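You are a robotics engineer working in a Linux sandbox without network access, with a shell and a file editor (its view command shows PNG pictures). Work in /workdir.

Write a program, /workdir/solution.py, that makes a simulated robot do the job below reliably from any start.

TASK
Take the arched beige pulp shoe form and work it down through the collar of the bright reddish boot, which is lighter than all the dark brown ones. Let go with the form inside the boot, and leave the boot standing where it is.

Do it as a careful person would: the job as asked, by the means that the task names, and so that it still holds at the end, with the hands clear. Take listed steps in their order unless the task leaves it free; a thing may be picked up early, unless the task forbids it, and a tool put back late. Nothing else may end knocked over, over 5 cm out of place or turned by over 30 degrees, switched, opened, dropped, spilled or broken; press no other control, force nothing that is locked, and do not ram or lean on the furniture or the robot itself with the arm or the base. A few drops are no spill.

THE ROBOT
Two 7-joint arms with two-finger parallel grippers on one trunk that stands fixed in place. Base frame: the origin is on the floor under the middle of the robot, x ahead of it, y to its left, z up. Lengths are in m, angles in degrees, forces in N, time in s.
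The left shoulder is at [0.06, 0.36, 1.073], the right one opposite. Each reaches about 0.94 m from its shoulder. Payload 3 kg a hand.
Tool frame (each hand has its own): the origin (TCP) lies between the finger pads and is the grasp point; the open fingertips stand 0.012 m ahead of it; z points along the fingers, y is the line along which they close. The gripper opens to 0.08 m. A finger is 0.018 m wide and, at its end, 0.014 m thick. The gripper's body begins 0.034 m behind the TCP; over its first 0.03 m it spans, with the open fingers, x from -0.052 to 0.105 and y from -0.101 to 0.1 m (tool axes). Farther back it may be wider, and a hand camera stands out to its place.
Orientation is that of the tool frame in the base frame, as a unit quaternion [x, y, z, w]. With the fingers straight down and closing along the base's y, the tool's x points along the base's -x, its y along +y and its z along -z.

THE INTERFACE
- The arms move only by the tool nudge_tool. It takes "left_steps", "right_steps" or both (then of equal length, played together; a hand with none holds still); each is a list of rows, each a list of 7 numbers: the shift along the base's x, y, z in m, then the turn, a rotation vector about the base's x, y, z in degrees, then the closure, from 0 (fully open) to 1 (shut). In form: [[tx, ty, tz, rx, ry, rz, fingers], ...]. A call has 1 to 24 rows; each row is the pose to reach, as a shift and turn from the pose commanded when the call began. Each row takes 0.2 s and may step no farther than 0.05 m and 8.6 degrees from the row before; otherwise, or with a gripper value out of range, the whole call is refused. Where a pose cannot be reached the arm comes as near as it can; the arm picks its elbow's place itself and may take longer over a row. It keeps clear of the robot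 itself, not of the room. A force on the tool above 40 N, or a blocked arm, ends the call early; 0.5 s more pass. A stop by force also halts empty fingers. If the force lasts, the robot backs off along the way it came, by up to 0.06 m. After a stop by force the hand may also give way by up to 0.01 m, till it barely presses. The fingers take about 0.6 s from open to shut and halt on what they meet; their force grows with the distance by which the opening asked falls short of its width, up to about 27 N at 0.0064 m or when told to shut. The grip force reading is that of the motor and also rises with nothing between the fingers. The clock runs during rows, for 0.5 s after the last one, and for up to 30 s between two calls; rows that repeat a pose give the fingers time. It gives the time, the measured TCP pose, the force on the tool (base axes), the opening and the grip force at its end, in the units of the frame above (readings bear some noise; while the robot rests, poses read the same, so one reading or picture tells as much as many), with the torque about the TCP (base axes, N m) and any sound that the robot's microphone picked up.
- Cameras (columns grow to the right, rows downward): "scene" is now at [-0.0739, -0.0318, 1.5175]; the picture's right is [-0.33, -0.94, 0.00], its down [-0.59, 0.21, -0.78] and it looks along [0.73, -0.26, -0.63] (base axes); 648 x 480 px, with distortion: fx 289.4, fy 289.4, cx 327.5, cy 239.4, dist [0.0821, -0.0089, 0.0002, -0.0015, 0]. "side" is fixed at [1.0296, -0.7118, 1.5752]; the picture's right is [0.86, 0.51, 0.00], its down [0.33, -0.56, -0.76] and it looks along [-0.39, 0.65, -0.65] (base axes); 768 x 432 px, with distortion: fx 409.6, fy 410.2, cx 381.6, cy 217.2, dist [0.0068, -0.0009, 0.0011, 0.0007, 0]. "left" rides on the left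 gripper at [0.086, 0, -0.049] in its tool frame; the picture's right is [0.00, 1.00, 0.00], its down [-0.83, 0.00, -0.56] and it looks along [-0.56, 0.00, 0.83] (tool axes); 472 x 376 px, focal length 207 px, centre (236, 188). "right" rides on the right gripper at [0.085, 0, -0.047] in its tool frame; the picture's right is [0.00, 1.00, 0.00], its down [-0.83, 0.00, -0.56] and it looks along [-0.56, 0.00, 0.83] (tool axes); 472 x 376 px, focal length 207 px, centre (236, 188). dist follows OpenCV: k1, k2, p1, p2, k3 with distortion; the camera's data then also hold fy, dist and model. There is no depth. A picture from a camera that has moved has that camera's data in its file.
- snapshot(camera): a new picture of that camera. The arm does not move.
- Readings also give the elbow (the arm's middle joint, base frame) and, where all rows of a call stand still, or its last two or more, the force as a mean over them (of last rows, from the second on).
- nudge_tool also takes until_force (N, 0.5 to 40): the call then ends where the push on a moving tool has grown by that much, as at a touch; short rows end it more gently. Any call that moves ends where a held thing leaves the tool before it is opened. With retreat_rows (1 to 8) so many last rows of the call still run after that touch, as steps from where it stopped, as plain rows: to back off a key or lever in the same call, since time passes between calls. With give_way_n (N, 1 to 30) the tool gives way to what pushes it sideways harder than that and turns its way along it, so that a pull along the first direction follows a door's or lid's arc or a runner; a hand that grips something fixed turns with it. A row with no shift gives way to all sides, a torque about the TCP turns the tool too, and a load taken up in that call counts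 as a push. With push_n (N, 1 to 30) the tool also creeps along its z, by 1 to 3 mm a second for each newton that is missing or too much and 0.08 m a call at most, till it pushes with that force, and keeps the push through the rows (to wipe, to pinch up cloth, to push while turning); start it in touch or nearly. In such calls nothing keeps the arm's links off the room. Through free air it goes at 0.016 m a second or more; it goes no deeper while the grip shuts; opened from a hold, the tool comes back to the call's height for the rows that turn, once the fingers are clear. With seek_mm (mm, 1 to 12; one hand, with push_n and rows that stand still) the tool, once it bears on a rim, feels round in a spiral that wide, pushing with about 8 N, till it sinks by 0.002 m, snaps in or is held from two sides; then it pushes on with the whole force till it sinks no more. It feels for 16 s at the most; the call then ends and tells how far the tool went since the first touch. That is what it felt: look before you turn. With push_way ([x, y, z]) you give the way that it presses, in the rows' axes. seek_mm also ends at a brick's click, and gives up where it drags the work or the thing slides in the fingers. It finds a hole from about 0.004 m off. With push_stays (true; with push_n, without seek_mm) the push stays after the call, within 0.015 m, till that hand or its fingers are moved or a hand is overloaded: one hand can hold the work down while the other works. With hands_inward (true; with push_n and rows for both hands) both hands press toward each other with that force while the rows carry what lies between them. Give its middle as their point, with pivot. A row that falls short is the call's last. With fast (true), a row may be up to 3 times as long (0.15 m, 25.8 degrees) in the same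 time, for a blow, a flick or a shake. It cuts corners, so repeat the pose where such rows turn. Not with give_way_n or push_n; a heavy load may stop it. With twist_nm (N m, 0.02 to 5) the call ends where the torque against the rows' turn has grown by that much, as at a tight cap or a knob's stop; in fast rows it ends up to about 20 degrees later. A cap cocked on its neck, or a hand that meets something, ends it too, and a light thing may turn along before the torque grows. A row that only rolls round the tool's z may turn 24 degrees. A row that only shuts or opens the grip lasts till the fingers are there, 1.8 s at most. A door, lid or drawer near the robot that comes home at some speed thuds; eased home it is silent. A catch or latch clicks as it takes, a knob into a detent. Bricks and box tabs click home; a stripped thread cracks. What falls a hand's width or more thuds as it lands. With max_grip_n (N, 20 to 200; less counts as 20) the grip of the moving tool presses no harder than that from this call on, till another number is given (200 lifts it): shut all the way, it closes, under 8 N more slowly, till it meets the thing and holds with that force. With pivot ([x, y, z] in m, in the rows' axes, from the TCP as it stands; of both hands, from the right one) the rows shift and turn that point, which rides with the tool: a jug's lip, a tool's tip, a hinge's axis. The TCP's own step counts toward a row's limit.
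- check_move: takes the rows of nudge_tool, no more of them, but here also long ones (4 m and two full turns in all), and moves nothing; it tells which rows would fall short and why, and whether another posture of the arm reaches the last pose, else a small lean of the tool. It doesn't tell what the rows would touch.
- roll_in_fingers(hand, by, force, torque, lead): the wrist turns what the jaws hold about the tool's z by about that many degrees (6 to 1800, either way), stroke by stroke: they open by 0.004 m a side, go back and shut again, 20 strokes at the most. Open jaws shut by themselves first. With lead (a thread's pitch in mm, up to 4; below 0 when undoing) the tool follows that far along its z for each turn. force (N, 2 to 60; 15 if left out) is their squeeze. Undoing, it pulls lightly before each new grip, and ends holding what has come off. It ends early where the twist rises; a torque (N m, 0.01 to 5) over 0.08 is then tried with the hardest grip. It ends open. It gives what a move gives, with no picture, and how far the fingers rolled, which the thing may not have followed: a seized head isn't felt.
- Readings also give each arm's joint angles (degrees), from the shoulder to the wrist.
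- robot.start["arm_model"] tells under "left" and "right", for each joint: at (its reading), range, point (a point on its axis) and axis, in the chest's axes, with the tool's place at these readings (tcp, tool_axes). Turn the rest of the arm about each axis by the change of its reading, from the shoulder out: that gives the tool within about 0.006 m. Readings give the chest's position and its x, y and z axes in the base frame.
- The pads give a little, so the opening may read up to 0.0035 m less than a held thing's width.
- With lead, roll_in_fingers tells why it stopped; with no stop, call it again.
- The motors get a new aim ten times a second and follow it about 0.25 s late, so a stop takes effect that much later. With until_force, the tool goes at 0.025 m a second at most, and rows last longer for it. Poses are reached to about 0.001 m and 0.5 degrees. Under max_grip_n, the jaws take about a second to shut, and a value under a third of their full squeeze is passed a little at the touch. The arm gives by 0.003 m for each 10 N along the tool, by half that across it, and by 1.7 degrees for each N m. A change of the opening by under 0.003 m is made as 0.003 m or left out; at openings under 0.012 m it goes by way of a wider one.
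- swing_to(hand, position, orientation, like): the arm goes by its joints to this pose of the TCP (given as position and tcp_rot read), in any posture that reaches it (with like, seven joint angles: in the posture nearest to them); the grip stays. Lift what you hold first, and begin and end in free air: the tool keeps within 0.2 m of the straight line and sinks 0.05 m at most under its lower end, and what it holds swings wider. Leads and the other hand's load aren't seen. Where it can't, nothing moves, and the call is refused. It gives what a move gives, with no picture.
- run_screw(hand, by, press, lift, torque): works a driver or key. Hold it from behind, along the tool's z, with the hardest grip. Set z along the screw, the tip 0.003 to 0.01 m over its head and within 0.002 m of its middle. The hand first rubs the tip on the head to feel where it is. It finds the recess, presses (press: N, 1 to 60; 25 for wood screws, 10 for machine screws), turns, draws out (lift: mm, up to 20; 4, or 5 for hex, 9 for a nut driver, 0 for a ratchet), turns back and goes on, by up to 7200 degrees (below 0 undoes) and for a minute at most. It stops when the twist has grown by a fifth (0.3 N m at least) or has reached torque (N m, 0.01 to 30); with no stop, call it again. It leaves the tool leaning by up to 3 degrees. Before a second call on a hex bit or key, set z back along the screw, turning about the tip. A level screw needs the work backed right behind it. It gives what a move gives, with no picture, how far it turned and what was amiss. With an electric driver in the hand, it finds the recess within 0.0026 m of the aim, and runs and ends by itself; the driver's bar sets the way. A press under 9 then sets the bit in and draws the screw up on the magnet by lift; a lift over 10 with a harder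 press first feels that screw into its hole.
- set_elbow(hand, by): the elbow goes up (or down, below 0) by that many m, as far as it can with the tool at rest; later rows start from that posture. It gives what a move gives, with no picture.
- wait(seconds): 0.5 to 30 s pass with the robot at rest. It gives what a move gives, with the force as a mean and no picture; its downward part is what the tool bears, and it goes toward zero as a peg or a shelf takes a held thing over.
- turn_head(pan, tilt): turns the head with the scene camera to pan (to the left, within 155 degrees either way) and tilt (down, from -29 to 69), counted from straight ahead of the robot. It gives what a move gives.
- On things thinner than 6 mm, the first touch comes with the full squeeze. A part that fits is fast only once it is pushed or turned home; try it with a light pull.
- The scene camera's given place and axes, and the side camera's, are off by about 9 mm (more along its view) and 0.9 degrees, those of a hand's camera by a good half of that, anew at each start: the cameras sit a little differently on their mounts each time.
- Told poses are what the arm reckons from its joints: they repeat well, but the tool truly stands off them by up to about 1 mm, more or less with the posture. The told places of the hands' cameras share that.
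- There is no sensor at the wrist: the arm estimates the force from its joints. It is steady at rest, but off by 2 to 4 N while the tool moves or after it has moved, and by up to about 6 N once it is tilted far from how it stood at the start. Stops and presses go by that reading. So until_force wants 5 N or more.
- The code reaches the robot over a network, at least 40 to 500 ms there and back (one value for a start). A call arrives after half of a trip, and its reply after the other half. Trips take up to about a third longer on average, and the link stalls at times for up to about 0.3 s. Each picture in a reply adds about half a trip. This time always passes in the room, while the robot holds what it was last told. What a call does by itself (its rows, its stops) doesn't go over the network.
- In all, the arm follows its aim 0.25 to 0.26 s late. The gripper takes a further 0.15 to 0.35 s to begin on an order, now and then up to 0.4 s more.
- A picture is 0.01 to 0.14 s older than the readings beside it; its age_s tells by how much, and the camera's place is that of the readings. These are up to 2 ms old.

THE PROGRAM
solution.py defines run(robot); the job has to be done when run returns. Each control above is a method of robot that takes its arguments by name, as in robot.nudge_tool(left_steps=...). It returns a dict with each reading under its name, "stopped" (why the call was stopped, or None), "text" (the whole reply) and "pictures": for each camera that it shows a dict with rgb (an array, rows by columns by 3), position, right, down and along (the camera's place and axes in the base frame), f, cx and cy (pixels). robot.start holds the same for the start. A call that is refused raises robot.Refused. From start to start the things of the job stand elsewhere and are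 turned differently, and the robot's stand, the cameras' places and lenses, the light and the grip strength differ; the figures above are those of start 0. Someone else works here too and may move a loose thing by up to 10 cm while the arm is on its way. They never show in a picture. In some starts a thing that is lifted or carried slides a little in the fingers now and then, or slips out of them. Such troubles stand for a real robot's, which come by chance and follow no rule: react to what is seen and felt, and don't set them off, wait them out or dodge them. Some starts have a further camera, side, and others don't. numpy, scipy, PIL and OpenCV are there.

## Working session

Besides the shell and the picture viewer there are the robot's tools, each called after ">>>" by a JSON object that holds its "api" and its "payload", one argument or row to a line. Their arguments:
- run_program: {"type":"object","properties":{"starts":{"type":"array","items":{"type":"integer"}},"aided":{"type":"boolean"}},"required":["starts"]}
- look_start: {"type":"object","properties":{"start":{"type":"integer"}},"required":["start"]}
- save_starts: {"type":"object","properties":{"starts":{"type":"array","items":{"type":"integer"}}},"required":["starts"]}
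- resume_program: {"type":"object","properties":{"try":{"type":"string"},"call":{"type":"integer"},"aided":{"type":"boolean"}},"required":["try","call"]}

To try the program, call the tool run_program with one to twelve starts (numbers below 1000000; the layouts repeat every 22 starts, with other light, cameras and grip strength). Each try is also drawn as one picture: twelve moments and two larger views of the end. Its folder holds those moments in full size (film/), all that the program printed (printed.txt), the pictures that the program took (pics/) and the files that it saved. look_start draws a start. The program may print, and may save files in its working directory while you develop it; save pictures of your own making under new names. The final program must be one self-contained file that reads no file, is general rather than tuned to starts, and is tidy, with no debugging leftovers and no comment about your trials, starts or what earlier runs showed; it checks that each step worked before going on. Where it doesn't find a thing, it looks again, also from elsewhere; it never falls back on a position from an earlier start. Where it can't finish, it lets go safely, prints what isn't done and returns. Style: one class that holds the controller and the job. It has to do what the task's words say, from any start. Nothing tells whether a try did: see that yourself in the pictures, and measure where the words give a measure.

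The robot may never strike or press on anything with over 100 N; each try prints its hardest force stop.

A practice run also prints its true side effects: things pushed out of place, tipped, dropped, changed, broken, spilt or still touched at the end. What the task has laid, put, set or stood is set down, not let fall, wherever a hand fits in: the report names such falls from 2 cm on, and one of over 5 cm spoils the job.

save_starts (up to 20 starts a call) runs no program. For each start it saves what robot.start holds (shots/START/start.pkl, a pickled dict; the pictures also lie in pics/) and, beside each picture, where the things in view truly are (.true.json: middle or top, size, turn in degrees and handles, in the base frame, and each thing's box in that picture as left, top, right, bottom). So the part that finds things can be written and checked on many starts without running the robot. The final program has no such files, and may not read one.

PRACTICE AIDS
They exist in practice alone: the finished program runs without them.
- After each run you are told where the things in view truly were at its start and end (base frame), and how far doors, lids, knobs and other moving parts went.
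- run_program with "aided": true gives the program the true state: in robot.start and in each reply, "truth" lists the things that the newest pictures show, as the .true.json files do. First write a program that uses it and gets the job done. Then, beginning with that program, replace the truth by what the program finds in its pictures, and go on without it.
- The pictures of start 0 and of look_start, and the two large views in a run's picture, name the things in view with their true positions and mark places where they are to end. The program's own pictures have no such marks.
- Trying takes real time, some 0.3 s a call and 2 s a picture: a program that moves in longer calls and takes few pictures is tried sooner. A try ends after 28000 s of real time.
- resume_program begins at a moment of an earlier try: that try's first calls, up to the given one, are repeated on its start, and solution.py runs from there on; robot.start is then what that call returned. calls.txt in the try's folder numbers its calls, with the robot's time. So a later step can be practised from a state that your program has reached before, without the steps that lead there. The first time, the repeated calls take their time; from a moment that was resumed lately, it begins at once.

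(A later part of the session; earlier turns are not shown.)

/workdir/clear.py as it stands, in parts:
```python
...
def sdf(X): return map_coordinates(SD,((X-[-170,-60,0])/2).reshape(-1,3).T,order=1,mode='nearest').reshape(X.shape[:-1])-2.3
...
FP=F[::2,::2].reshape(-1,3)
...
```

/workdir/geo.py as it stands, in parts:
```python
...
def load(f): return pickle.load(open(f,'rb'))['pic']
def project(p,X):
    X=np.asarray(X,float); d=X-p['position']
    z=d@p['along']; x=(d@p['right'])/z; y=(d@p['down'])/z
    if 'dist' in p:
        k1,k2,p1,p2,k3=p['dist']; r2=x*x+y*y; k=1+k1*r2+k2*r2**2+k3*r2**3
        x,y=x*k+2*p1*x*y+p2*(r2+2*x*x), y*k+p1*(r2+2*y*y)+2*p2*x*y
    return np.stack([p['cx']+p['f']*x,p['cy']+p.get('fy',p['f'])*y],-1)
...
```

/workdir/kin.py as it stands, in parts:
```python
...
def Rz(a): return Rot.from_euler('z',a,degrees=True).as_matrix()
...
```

>>> {"api": "resume_program", "payload": {
  "try": "006_start1",
  "call": 50,
  "aided": true
}}

```text
start 1: the program ran to its end; ended at 52 s after 18 calls; force stops 0; side effects: none; picture: runs/007_start1/film.png
truly, at the start (base frame, m): pulp shoe form middle [0.762, 0.186, 0.864], turned -2.0 degrees; reddish left boot middle [0.659, -0.206, 0.859], turned 87.0 degrees; crepe rubber block middle [0.609, 0.171, 0.827], turned -66.0 degrees; wrapping sheet middle [0.71, 0.283, 0.816], its own corners [[0.578, 0.51, 0.818], [0.536, 0.105, 0.817], [0.834, 0.064, 0.818], [0.877, 0.469, 0.816]], 100% lying open
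truly, at the end (base frame, m): pulp shoe form middle [0.658, -0.232, 0.846], turned 87.0 degrees; reddish left boot middle [0.66, -0.207, 0.859], turned 88.0 degrees; crepe rubber block middle [0.609, 0.171, 0.827], turned -66.0 degrees; wrapping sheet middle [0.71, 0.283, 0.816], its own corners [[0.578, 0.51, 0.818], [0.536, 0.105, 0.817], [0.834, 0.064, 0.818], [0.877, 0.469, 0.816]], 100% lying open
(-42, 188, 40) True [-0.8, 1.0, -0.7] [-0.03, -0.06, 0.01] 0.0024 ((array([-11.,  -2., 115.]), 38, 87.0, [0.788, 0.963]), [0.66, -0.207, 0.859], 87.0, 0)
(-42, 180, 36) True [-0.5, 1.2, -1.0] [-0.07, 0.01, 0.0] 0.0024 ((array([ -7.,  -2., 110.]), 35, 87.0, [0.785, 0.955]), [0.66, -0.207, 0.859], 87.0, 0)
STOP stopped in row 2 (right hand): the force on the tool changed by as much as was asked; the commanded pose now lies on the row's line, as far along as the tool got
(-40, 175, 34) False [-0.6, 1.8, -0.3] [-0.13, -0.06, -0.03] 0.0024 ((array([ -6.,  -2., 109.]), 34, 87.0, [0.784, 0.953]), [0.66, -0.207, 0.859], 88.0, 0)
((array([ -8.,  -2., 100.]), 32, 87.0, [0.777, 0.944]), [0.66, -0.207, 0.859], 88.0, 0)
((array([-26.,  -2.,  86.]), 14, 87.0, [0.778, 0.913]), [0.66, -0.207, 0.859], 88.0, 0)
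```

View /workdir/runs/007_start1/film.png

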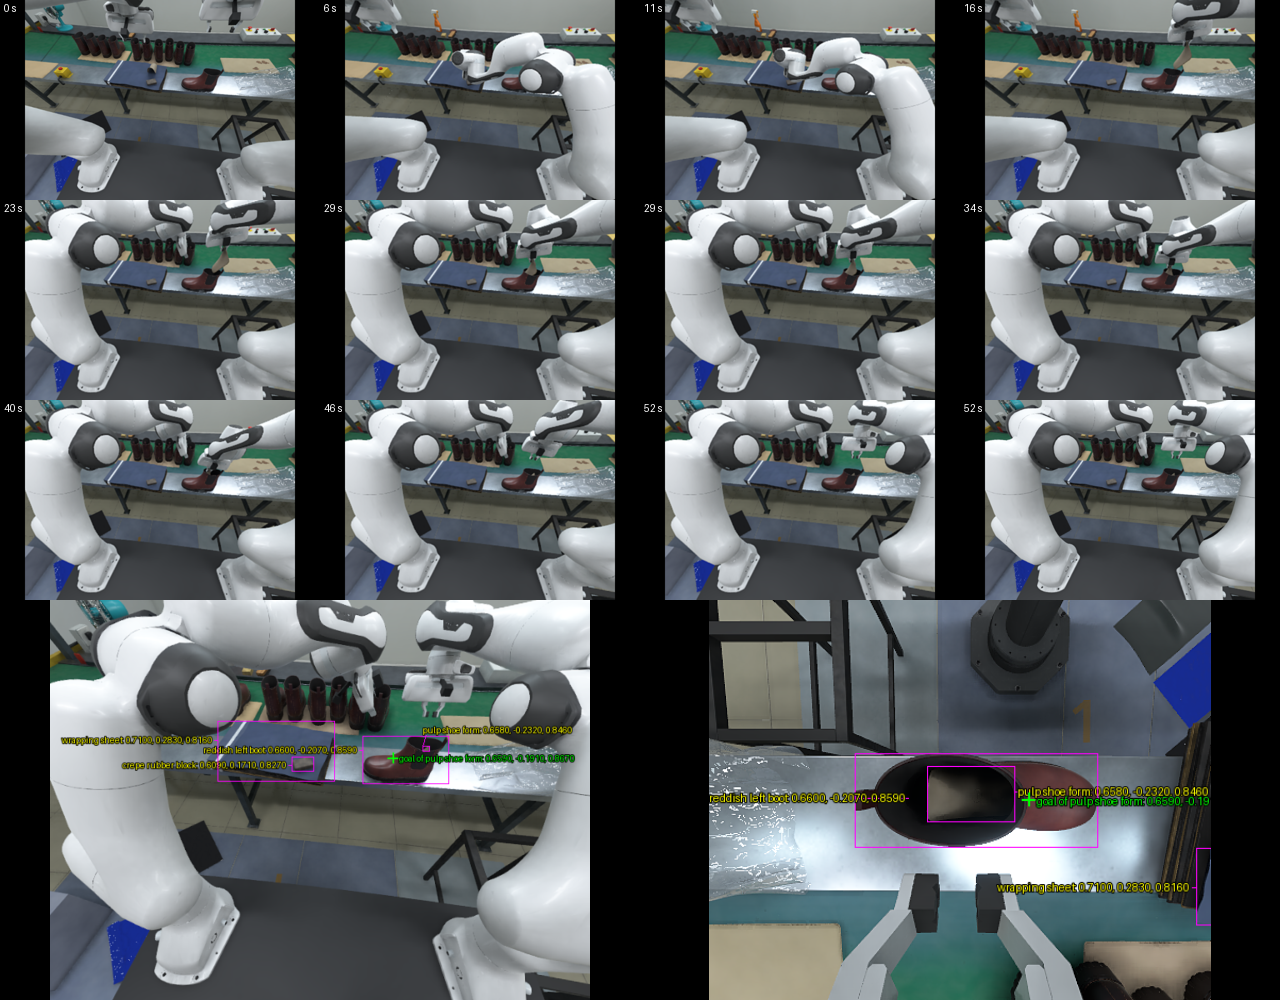

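```bash
cd /workdir; cat > stats.py <<'EOF'
from fitlib import *
import json
from kin import Rz
B=np.load('boot_model.npz')['S']; F=np.load('form_model.npz')['S']
def mask(p,P,er):
    m=np.zeros(p['rgb'].shape[:2],np.uint8); uv=project(p,P.reshape(-1,3)).astype(int)
    ok=(uv[:,0]>=0)&(uv[:,0]<m.shape[1])&(uv[:,1]>=0)&(uv[:,1]<m.shape[0]); m[uv[ok,1],uv[ok,0]]=1
    m=cv2.morphologyEx(m,cv2.MORPH_CLOSE,np.ones((3,3))); return cv2.erode(m,np.ones((er,er)))>0
def st(p,m):
    if m.sum()<5: return ' '*17
    f=p['rgb'][m].astype(float)+4
    return f'{np.median(f[:,0]):4.0f} {np.median(np.log(f[:,0]/f[:,1])):5.2f} {np.median(np.log(f[:,1]/f[:,2])):5.2f} '
tiles=[]
for i in range(22):
    s=pickle.load(open(f'shots/{i}/start.pkl','rb'))
    T={t['name']:t for t in json.load(open(f'shots/{i}/pics/000_side.true.json'))['things']}
    f=np.array(T['pulp shoe form']['centre']); f[2]=.815; b=np.array(T['reddish left boot']['centre']); b[2]=.76; yaw=T['reddish left boot']['yaw']
    o=f'{i:2d} '
    for c in ['scene','left','right']:
        p=s['pictures'][c]
        card=np.stack(np.meshgrid(np.arange(-.05,.05,.002),np.arange(-.05,.05,.002),[0]),-1)+[f[0]+.2,f[1]-.9,.765]
        o+='| '+st(p,mask(p,(F@Rz(-2).T+f)[25:],4))+st(p,mask(p,(B@Rz(yaw).T+b)[16:40],5))
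    print(o)
EOF
python3 stats.py
```

```text
 0 |  158  0.02  0.12   78  0.29  0.00 |  155  0.01  0.08   93  0.32 -0.05 |  152  0.01  0.07   86  0.28 -0.06 
 1 |  176  0.06  0.12   74  0.44  0.00 |  169  0.04  0.11   74  0.38  0.00 |  167  0.05  0.11   91  0.32 -0.02 
 2 |  184  0.08  0.13   59  0.37  0.02 |  177  0.06  0.14   59  0.45  0.03 |  139  0.03  0.12   52  0.14 -0.02 
 3 |  203  0.08  0.12   79  0.43  0.02 |  175  0.09  0.13   71  0.45  0.03 |  171  0.05  0.10  102  0.36 -0.02 
 4 |  146  0.01  0.08   58  0.32 -0.06 |  165  0.01  0.07   71  0.38 -0.05 |  146  0.04  0.11   34  0.06 -0.05 
 5 |  114  0.10  0.14   84  0.29 -0.02 |  201  0.04  0.10  124  0.32 -0.02 |  144  0.05  0.10   83  0.39 -0.02 
 6 |  169  0.08  0.14   82  0.44  0.04 |  189  0.07  0.13   60  0.17  0.00 |  173  0.06  0.12   93  0.38  0.00 
 7 |  164  0.06  0.11  110  0.24 -0.01 |  169  0.05  0.10  101  0.37  0.00 |  159  0.08  0.13  115  0.37  0.02 
 8 |  144  0.04  0.10   65  0.38  0.00 |  164  0.04  0.06   60  0.34 -0.08 |  155  0.05  0.12   75  0.38  0.00 
 9 |  188  0.09  0.12   67  0.48  0.01 |  178  0.03  0.10   64  0.38 -0.01 |  128  0.04  0.12   63  0.37 -0.02 
10 |  130  0.06  0.10   86  0.29 -0.01 |  166  0.04  0.09  102  0.37 -0.03 |  152  0.03  0.06  109  0.29 -0.07 
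11 |  145  0.13  0.17  114  0.36  0.03 |  200  0.10  0.15  102  0.47  0.04 |  160  0.07  0.14  106  0.36  0.01 
12 |  190  0.04  0.11   80  0.33  0.00 |  215  0.07  0.14  121  0.36  0.03 |  184  0.05  0.13  101  0.33  0.01 
13 |  168  0.04  0.09  110  0.32 -0.03 |  164  0.04  0.10   94  0.39 -0.02 |  152  0.03  0.10   94  0.32 -0.03 
14 |  156  0.09  0.12  105  0.38  0.00 |  175  0.02  0.08   71  0.38 -0.04 |  133  0.02  0.07   91  0.33 -0.06 
15 |  146  0.11  0.18   71  0.32  0.02 |  160  0.04  0.10   66  0.32 -0.03 |  139  0.06  0.11   87  0.36  0.00 
16 |  165  0.07  0.13   65  0.47  0.03 |  181  0.00  0.08   63  0.34 -0.03 |  148  0.04  0.10   87  0.33 -0.02 
17 |  171  0.09  0.12   71  0.48  0.00 |  212  0.06  0.11   74  0.42  0.00 |  185  0.04  0.11  121  0.38 -0.02 
18 |  160  0.06  0.11   65  0.42  0.00 |  154  0.08  0.13   76  0.36  0.00 |  157  0.01  0.09   85  0.28 -0.04 
19 |  161  0.10  0.14   53  0.12  0.00 |  186  0.08  0.12   88  0.48  0.02 |  141  0.05  0.08  101  0.43 -0.04 
20 |  115  0.07  0.12   74  0.37  0.01 |  179  0.12  0.18  106  0.46  0.06 |  155  0.08  0.11   77  0.36  0.00 
21 |  153  0.02  0.13   68  0.30  0.02 |  158  0.04  0.13   70  0.38  0.01 |  153  0.06  0.12  106  0.36  0.01 
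```

View /workdir/pics/m_scene1.png

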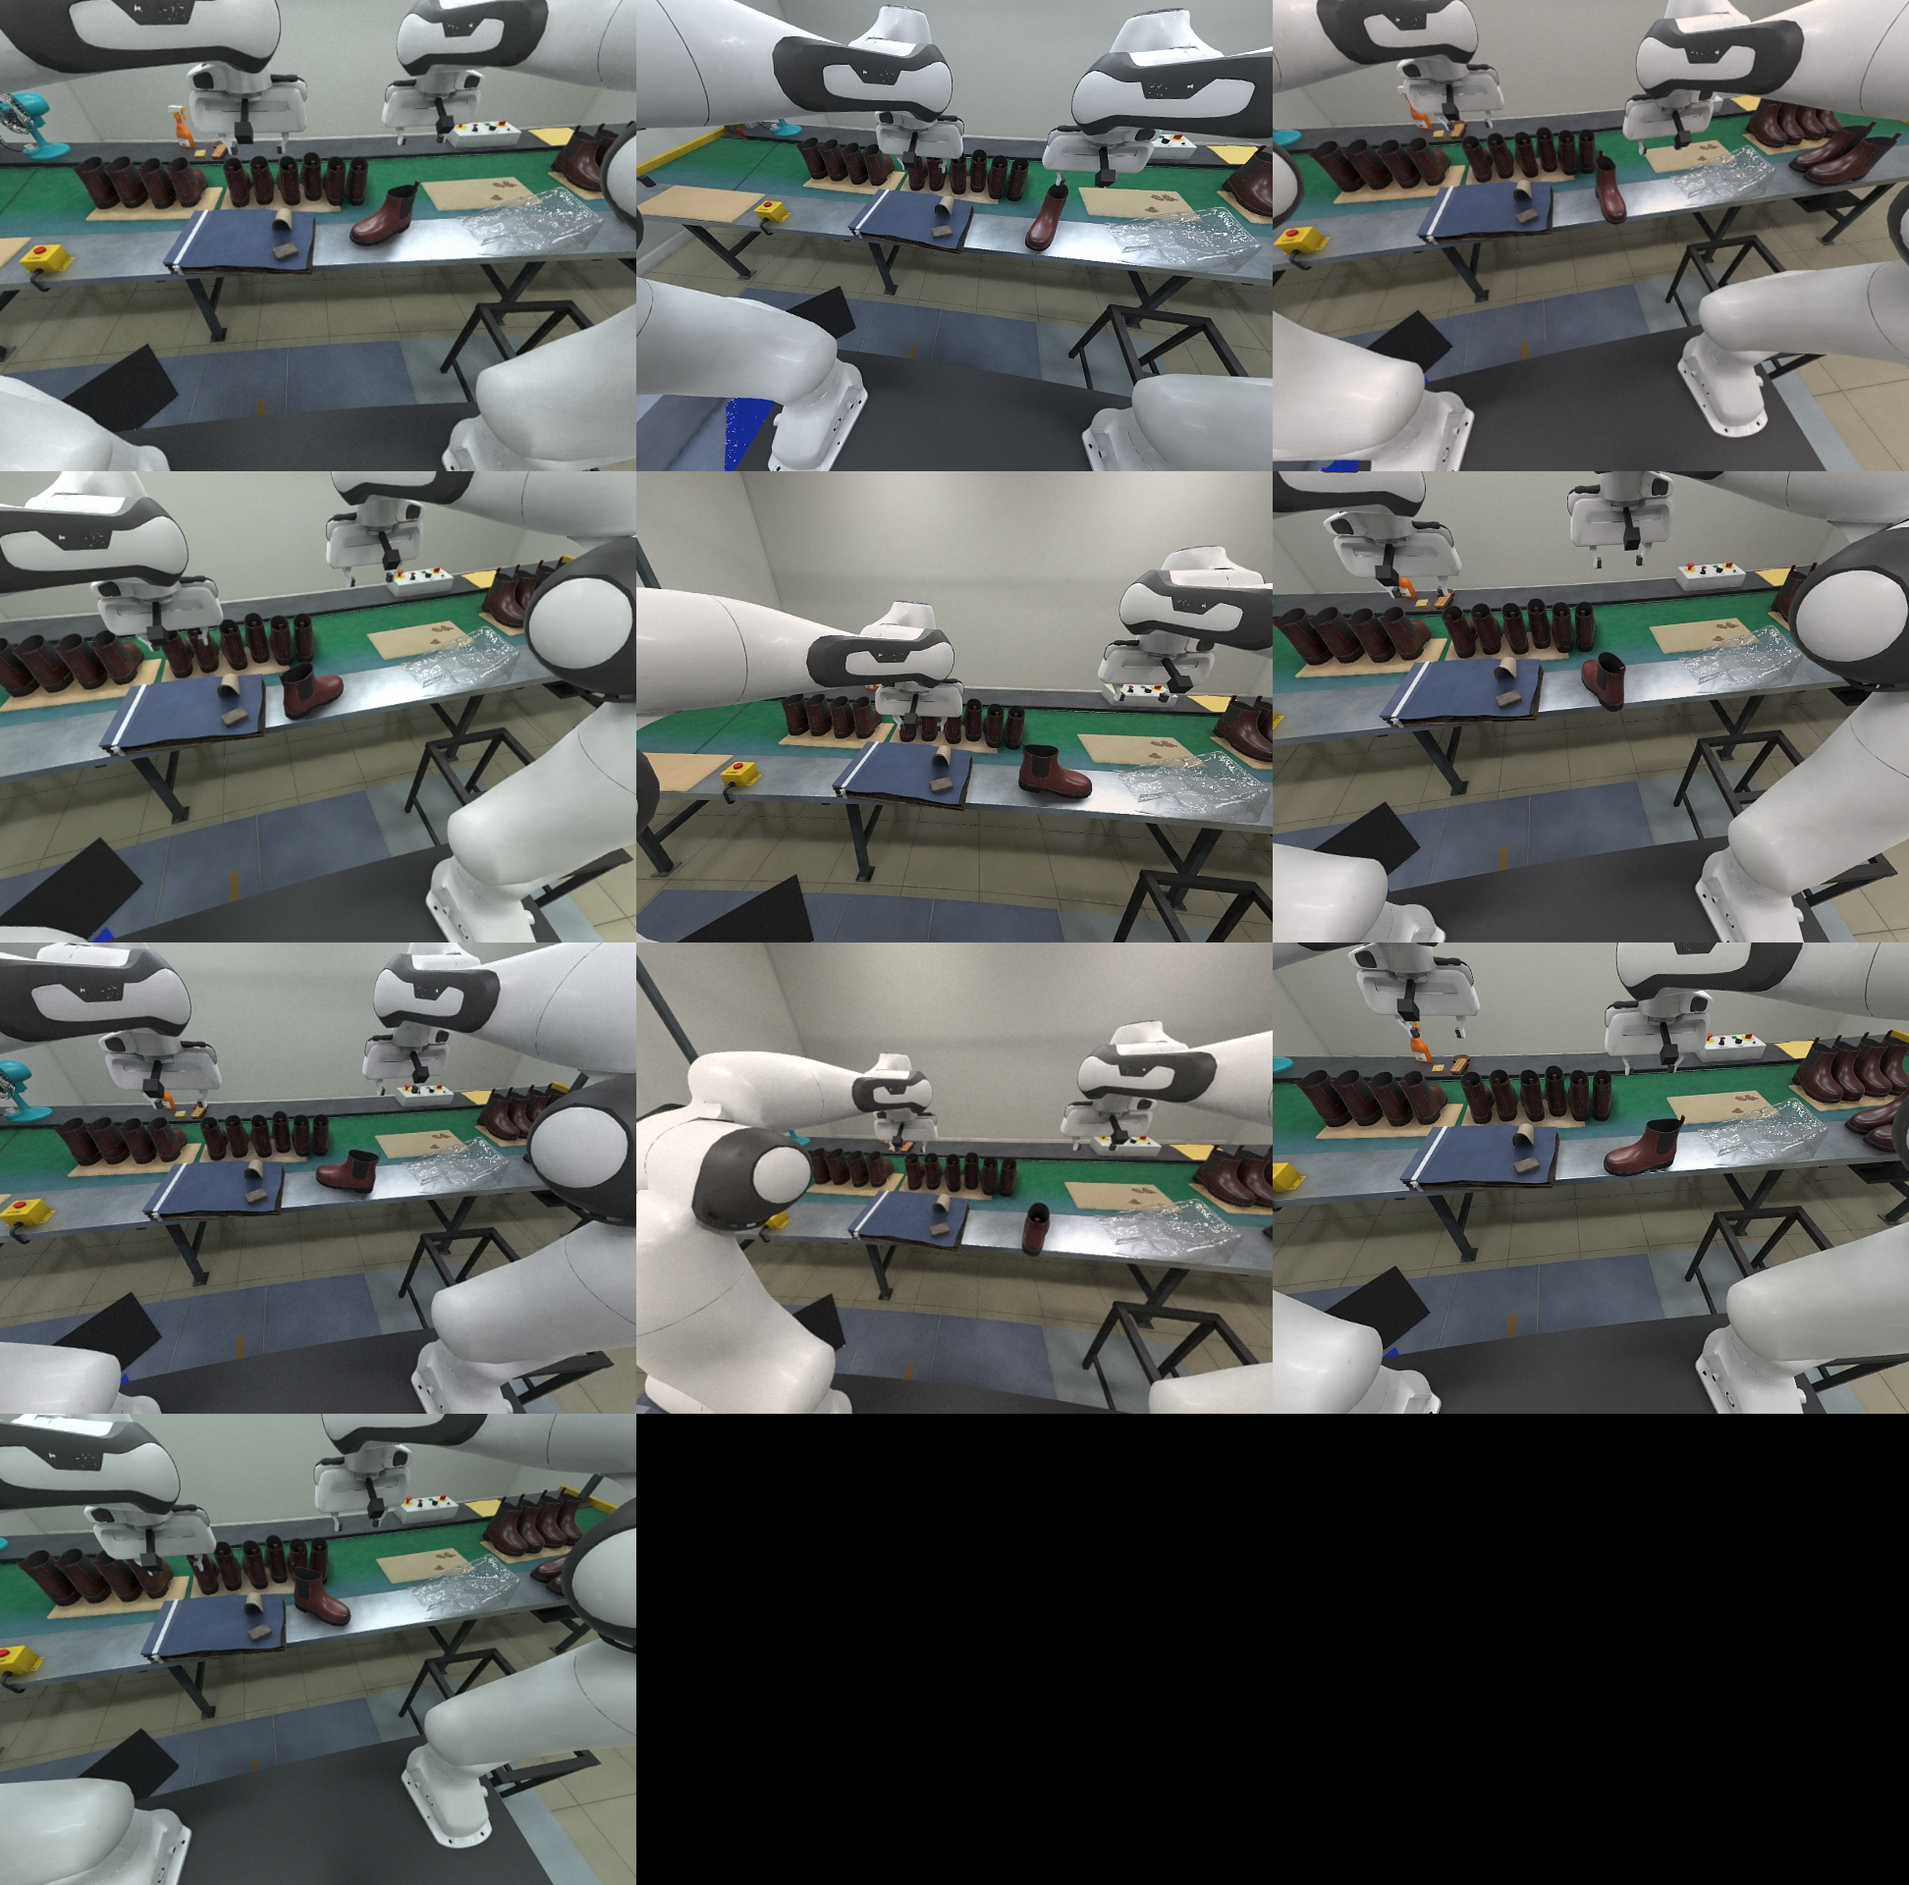

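```bash
cd /workdir; cat > aided.py <<'EOF'
import pickle
import numpy as np
from scipy.spatial.transform import Rotation


def turn(axis, degrees):
    pose = np.eye(4)
    pose[:3, :3] = Rotation.from_euler(axis, degrees, degrees=True).as_matrix()
    return pose


def shift(x, y, z):
    pose = np.eye(4)
    pose[:3, 3] = x, y, z
    return pose


def apply(pose, points):
    return np.asarray(points) @ pose[:3, :3].T + pose[:3, 3]


def rotvec(matrix):
    return Rotation.from_matrix(matrix[:3, :3]).as_rotvec()


def heading(vector):
    return np.degrees(np.arctan2(vector[1], vector[0]))


def nearest_turn(angle, to):
    return to + (angle - to + 180) % 360 - 180


def upright_tool(position, twist, lean=(0, 0, 0)):
    pose = turn('z', twist) @ turn('x', 180)
    pose[:3, :3] = Rotation.from_rotvec(lean).as_matrix() @ pose[:3, :3]
    pose[:3, 3] = position
    return pose


def twist_and_lean(pose):
    axis = np.cross([0, 0, -1], pose[:3, 2])
    lean = axis / max(np.linalg.norm(axis), 1e-9) * np.arccos(np.clip(-pose[2, 2], -1, 1))
    return heading(Rotation.from_rotvec(-lean).apply(pose[:3, 0])), lean


PINCH = np.array([-0.0705, 0, 0.0835])
COLLAR = np.array([-0.0675, 0, 0.168])
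SIDE = {'left': 1, 'right': -1}


class Job:
    def __init__(self, robot):
        self.robot = robot
        self.state = robot.start
        self.closure = {'left': 0.0, 'right': 0.0}
        self.n = 0
        self.truth = {t['name']: t for t in robot.start['truth']}

    def tool(self, hand):
        pose = shift(*self.state[hand + '_position'])
        pose[:3, :3] = Rotation.from_quat(self.state[hand + '_tcp_rot']).as_matrix()
        return pose

    def shoulder(self, hand):
        return np.add(self.robot.start['chest position'], self.robot.start['arm_model'][hand]['point'][0])

    def wrist(self, hand, pose):
        return apply(pose, [0, 0, -0.207]) - self.shoulder(hand)

    def spare_reach(self, hand, pose):
        wrist = self.wrist(hand, pose)
        along = wrist @ pose[:3, 2]
        return 0.719 - np.hypot(along, np.sqrt(wrist @ wrist - along ** 2) - 0.088)

    def wound_twist(self, hand, pose, joint=None):
        joint = -45 if joint is None else joint
        middle = heading(self.wrist(hand, pose)) + 180 + SIDE[hand] * joint
        twist = nearest_turn(twist_and_lean(pose)[0], middle)
        return twist, twist - middle

    def swing(self, hand, start, end, joint=None, step=45):
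        a, b = self.wound_twist(hand, start, joint)[0], self.wound_twist(hand, end)[0]
        la, lb = twist_and_lean(start)[1], twist_and_lean(end)[1]
        count = int(abs(b - a) // step) + 1
        return [upright_tool(start[:3, 3] + t * (end[:3, 3] - start[:3, 3]), a + t * (b - a), la + t * (lb - la))
                for t in np.linspace(0, 1, count + 1)[1:]]

    def rows(self, hand, poses):
        now = self.tool(hand)
        return [[*map(float, pose[:3, 3] - now[:3, 3]), *map(float, np.degrees(rotvec(pose[:3, :3] @ now[:3, :3].T))),
                 float(self.closure[hand])] for pose in poses]

    def move(self, hand, poses, step=0.04, angle=8.0, **options):
        path = [self.tool(hand)]
        for end in poses:
            start = path[-1]
            delta, spin = end[:3, 3] - start[:3, 3], rotvec(end[:3, :3] @ start[:3, :3].T)
            count = int(max(np.linalg.norm(delta) / step, np.degrees(np.linalg.norm(spin)) / angle)) + 1
            for t in np.linspace(0, 1, count + 1)[1:]:
                pose = shift(*(start[:3, 3] + t * delta))
                pose[:3, :3] = Rotation.from_rotvec(t * spin).as_matrix() @ start[:3, :3]
                path.append(pose)
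        for first in range(1, len(path), 20):
            part = path[first:first + 20]
            self.state = self.robot.nudge_tool(**{hand + '_steps': self.rows(hand, part)}, **options)
            miss = np.linalg.inv(part[-1]) @ self.tool(hand)
            if self.state['stopped'] or np.linalg.norm(miss[:3, 3]) > 0.005 or np.linalg.norm(rotvec(miss)) > 0.04:
                print('MISS', self.state['stopped'], miss[:3, 3], np.degrees(rotvec(miss)), [l for l in self.state['text'].split('\n') if 'reach' in l or 'sound' in l], self.state[hand+'_joint angles'])
                return False
        return True

    def travel(self, hand, pose, **options):
        return self.move(hand, self.swing(hand, self.tool(hand), pose, self.state[hand + '_joint angles'][6], 20), **options)

    def grip(self, hand, closure, rows=4):
        self.closure[hand] = closure
        self.move(hand, [self.tool(hand)] * rows)

    def look(self, hand, name):
        reply = self.robot.snapshot(camera=hand)
        pickle.dump(dict(pic=reply['pictures'][hand], st={k: v for k, v in reply.items() if k != 'pictures'}, state={k: v for k, v in self.state.items() if k != 'pictures'}), open(f'v_{self.n:02d}_{name}.pkl', 'wb'))
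        self.n += 1
        moved = False
        for t in reply['truth']:
            old = self.truth.get(t['name'])
            self.truth[t['name']] = t
        print(name, self.state['clock'], self.state[hand + '_finger_gap'], self.state[hand + '_joint angles'], [(t['centre'], t['yaw'], t['tilt']) for t in reply['truth'] if t['name'] in ('pulp shoe form', 'reddish left boot')])

    @property
    def boot(self):
        t = self.truth['reddish left boot']
        return shift(*t['centre']) @ turn('z', t['yaw']) @ shift(0, 0.0016, -0.099)

    @property
    def form(self):
        t = self.truth['pulp shoe form']
        return shift(*t['centre']) @ turn('z', t['yaw'] + .3) @ shift(0, 0.0016, -0.049)

    def viewpoint(self, hand, target, around, elevation, distance):
        azimuth = heading(self.shoulder(hand) - target) + around
        pose = shift(*target) @ turn('z', azimuth) @ turn('y', -elevation) @ shift(distance, 0, 0) @ turn('y', 55.8) @ turn('x', 180) @ shift(-0.086, 0, 0.048)
        inward = self.shoulder(hand) - pose[:3, 3]
        inward[2] = 0
        while self.spare_reach(hand, pose) < 0.02:
            pose[:3, 3] += 0.01 * inward / np.linalg.norm(inward)
        return pose

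    @staticmethod
    def pinch(side, roll):
        return shift(*PINCH) @ turn('y', -45) @ turn('z', 90 * side) @ turn('x', 180) @ turn('y', roll)

    @staticmethod
    def way_in(entry):
        def sliding(length, pitch):
            return shift(-0.075, 0, 0.166) @ turn('y', pitch) @ shift(-length, 0, -0.003)

        def hanging(x, z, pitch):
            return shift(x, 0, z) @ turn('y', pitch) @ shift(*-PINCH)
        first = sliding(0.080, entry)
        return [shift(0, 0, 0.045) @ first, shift(0, 0, 0.020) @ first, first, sliding(0.040, entry), sliding(0.005, (entry + 58) / 2), sliding(-0.022, 58),
                hanging(-0.028, 0.230, 57), hanging(-0.030, 0.212, 53), hanging(-0.035, 0.195, 45), hanging(-0.035, 0.179, 38)]

    def plan(self, hand):
        options = []
        for side in (-1, 1):
            for roll in range(-30, 31, 5):
                for entry in (50, 60, 70):
                    grasp = self.pinch(side, roll)
                    at = self.form @ grasp
                    way = [self.boot @ pose @ grasp for pose in self.way_in(entry)]
                    poses = [at, shift(0, 0, .04) @ at] + way
                    spare = min(self.spare_reach(hand, pose) for pose in poses)
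                    wound = max(abs(self.wound_twist(hand, pose)[1]) for pose in poses)
                    if spare > 0.002:
                        cost = (roll / 15) ** 2 + (entry - 60) ** 2 / 200 + 0.04 / spare + max(0, wound - 140) / 10
                        options.append((cost, side, roll, entry, spare, wound, at, way))
        for cost, side, roll, entry, spare, wound, at, way in sorted(options, key=lambda o: o[0])[:15]:
            near = at @ shift(0, 0, -0.05)
            up = shift(0, 0, .04) @ at
            poses = self.swing(hand, self.tool(hand), shift(0, 0, .1) @ near, self.state[hand + '_joint angles'][6], 60) + [near, at, up] + self.swing(hand, up, way[0], None, 60) + way[2:]
            reply = self.robot.check_move(**{hand + '_steps': self.rows(hand, poses)})
            print('plan', round(cost, 1), side, roll, entry, round(spare, 3), round(wound), len(poses), reply['text'])
            if 'would fall short' not in reply['text']:
                return self.pinch(side, roll), entry

    def run(self):
        hand = 'right'
        print(self.truth['pulp shoe form']['centre'], self.truth['reddish left boot']['centre'])
        self.travel('left', upright_tool((0.48, 0.48, 1.22), 160))
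        self.look('left', 'park')
        for around, elevation in ((75, 60), (0, 35), (-75, 60)):
            self.travel(hand, self.viewpoint(hand, apply(self.boot, [-0.04, 0, 0.13]), around, elevation, 0.27))
            self.look(hand, 'boot')
        for attempt in range(2):
            self.closure[hand] = 0
            self.move(hand, [shift(0, 0, max(0, 1.08 - self.tool(hand)[2, 3])) @ self.tool(hand)])
            self.travel(hand, self.viewpoint(hand, apply(self.form, [0, 0, 0.04]), 0, 45, 0.3))
            self.look(hand, 'form')
            if self.truth['pulp shoe form']['tilt'] > 15:
                return print('form lies over')
            plan = self.plan(hand)
            if plan is None:
                return print('no plan')
            grasp, entry = plan
            self.travel(hand, shift(0, 0, .1) @ self.form @ grasp @ shift(0, 0, -0.05))
            self.look(hand, 'formhigh')
            self.closure[hand] = 0.55
            self.move(hand, [self.form @ grasp @ shift(0, 0, -0.05)])
            self.look(hand, 'formnear')
            self.move(hand, [self.form @ grasp @ shift(0, 0, -0.04), self.form @ grasp], step=0.012)
            self.grip(hand, 1)
            self.look(hand, 'shut')
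            ok = self.move(hand, [shift(0, 0, .04) @ self.tool(hand)], step=0.01)
            self.look(hand, 'lifted')
            if ok:
                start = self.tool(hand)
                way = self.swing(hand, start, self.boot @ self.way_in(entry)[0] @ grasp, self.state[hand + '_joint angles'][6], 10)
                end = way[-1]
                a = shift(0, 0, end[2, 3] - start[2, 3]) @ start
                a = start.copy(); a[:3, 3] = start[:3, 3] * .8 + end[:3, 3] * .2; a[2, 3] = end[2, 3] - .05
                ok = self.move(hand, [a] + self.swing(hand, a, end, self.state[hand + '_joint angles'][6], 20), step=.03)
                self.look(hand, 'over')
            if ok:
                break
            self.state = self.robot.wait(seconds=1.5)
            self.look(hand, 'lost')
            self.look('left', 'lost')
        else:
            return
        self.move(hand, [self.boot @ self.way_in(entry)[0] @ grasp], step=.02)
        for a, b in ((1, 2), (2, 4), (4, 7), (7, 10)):
            ok = self.move(hand, [self.boot @ pose @ grasp for pose in self.way_in(entry)[a:b]], step=.005, angle=3, until_force=7)
            self.look(hand, f'in{b}')
            if not ok:
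                break
        self.closure[hand] = 0.82
        self.move(hand, [shift(*(self.boot[:3, 0] * -.004)) @ self.tool(hand)] * 5)
        self.look(hand, 'open')
        down = self.boot @ shift(-0.075, 0, 0.168) @ turn('y', 50) @ shift(*-PINCH) @ grasp
        self.move(hand, [down], step=.005, angle=2, until_force=7)
        self.look(hand, 'down')
        self.move(hand, [shift(0, 0, .04) @ self.tool(hand)], step=.01)
        self.closure[hand] = 0
        self.move(hand, [shift(0, 0, .04) @ self.tool(hand)], step=.02)
        self.look(hand, 'up')
        self.travel(hand, self.viewpoint(hand, apply(self.boot, COLLAR), 0, 65, 0.2))
        self.look(hand, 'end')
        t = self.truth['pulp shoe form']
        print('RESULT', (apply(np.linalg.inv(self.boot), t['centre']) * 1e3).round(), t['tilt'], t['foot_top_z'])


def run(robot):
    Job(robot).run()
EOF
python3 - <<'EOF'
import sys; sys.path.insert(0,'/workdir')
from aided import *
from clear import sdf,FP
np.set_printoptions(linewidth=200,suppress=True,precision=3)
print(Job.pinch(-1,0))
from kin import pinch; print(pinch(-1,0))
for e in (50,60,70):
    print([ (round(float(sdf(apply(p,FP/1e3)*1e3).min()),1), tuple(int(v) for v in (apply(p,PINCH)*1e3).round()[[0,2]]), int(apply(p,FP/1e3)[:,2].min()*1e3)) for p in Job.way_in(e)])
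class R: start=pickle.load(open('shots/1/start.pkl','rb'))
R.start['truth']=[]
j=Job(R); print(j.viewpoint('right',np.array([.66,-.36,.9]),0,56,.27)); print(j.wound_twist('right',j.tool('right'),21), j.wound_twist('left',j.tool('left'),R.start['left_joint angles'][6]))
EOF
cp aided.py solution.py
```

```text
[[ 0.    -0.707  0.707 -0.07 ]
 [-1.    -0.    -0.     0.   ]
 [ 0.    -0.707 -0.707  0.084]
 [ 0.     0.     0.     1.   ]]
[[ 0.    -0.707  0.707]
 [-1.     0.     0.   ]
 [ 0.    -0.707 -0.707]]
[(43.9, (-110, 378), 215), (28.1, (-110, 353), 190), (12.6, (-110, 333), 170), (5.4, (-84, 302), 139), (2.8, (-54, 274), 109), (0.4, (-32, 250), 82), (0.7, (-28, 230), 63), (1.7, (-30, 212), 47), (2.2, (-35, 195), 36), (1.8, (-35, 179), 28)]
[(44.6, (-81, 382), 213), (27.7, (-81, 357), 188), (12.7, (-81, 337), 168), (5.1, (-61, 302), 134), (2.8, (-45, 272), 104), (0.4, (-32, 250), 82), (0.7, (-28, 230), 63), (1.7, (-30, 212), 47), (2.2, (-35, 195), 36), (1.8, (-35, 179), 28)]
[(46.6, (-51, 380), 212), (27.0, (-51, 355), 187), (12.5, (-51, 335), 167), (5.1, (-37, 297), 129), (2.8, (-36, 269), 100), (0.4, (-32, 250), 82), (0.7, (-28, 230), 63), (1.7, (-30, 212), 47), (2.2, (-35, 195), 36), (1.8, (-35, 179), 28)]
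[[-1.     0.    -0.003  0.595]
 [ 0.     1.     0.    -0.36 ]
 [ 0.003  0.    -1.     1.076]
 [ 0.     0.     0.     1.   ]]
(np.float64(180.0), np.float64(-1.6990128840445777)) (np.float64(180.0), np.float64(2.149300936318866))
```

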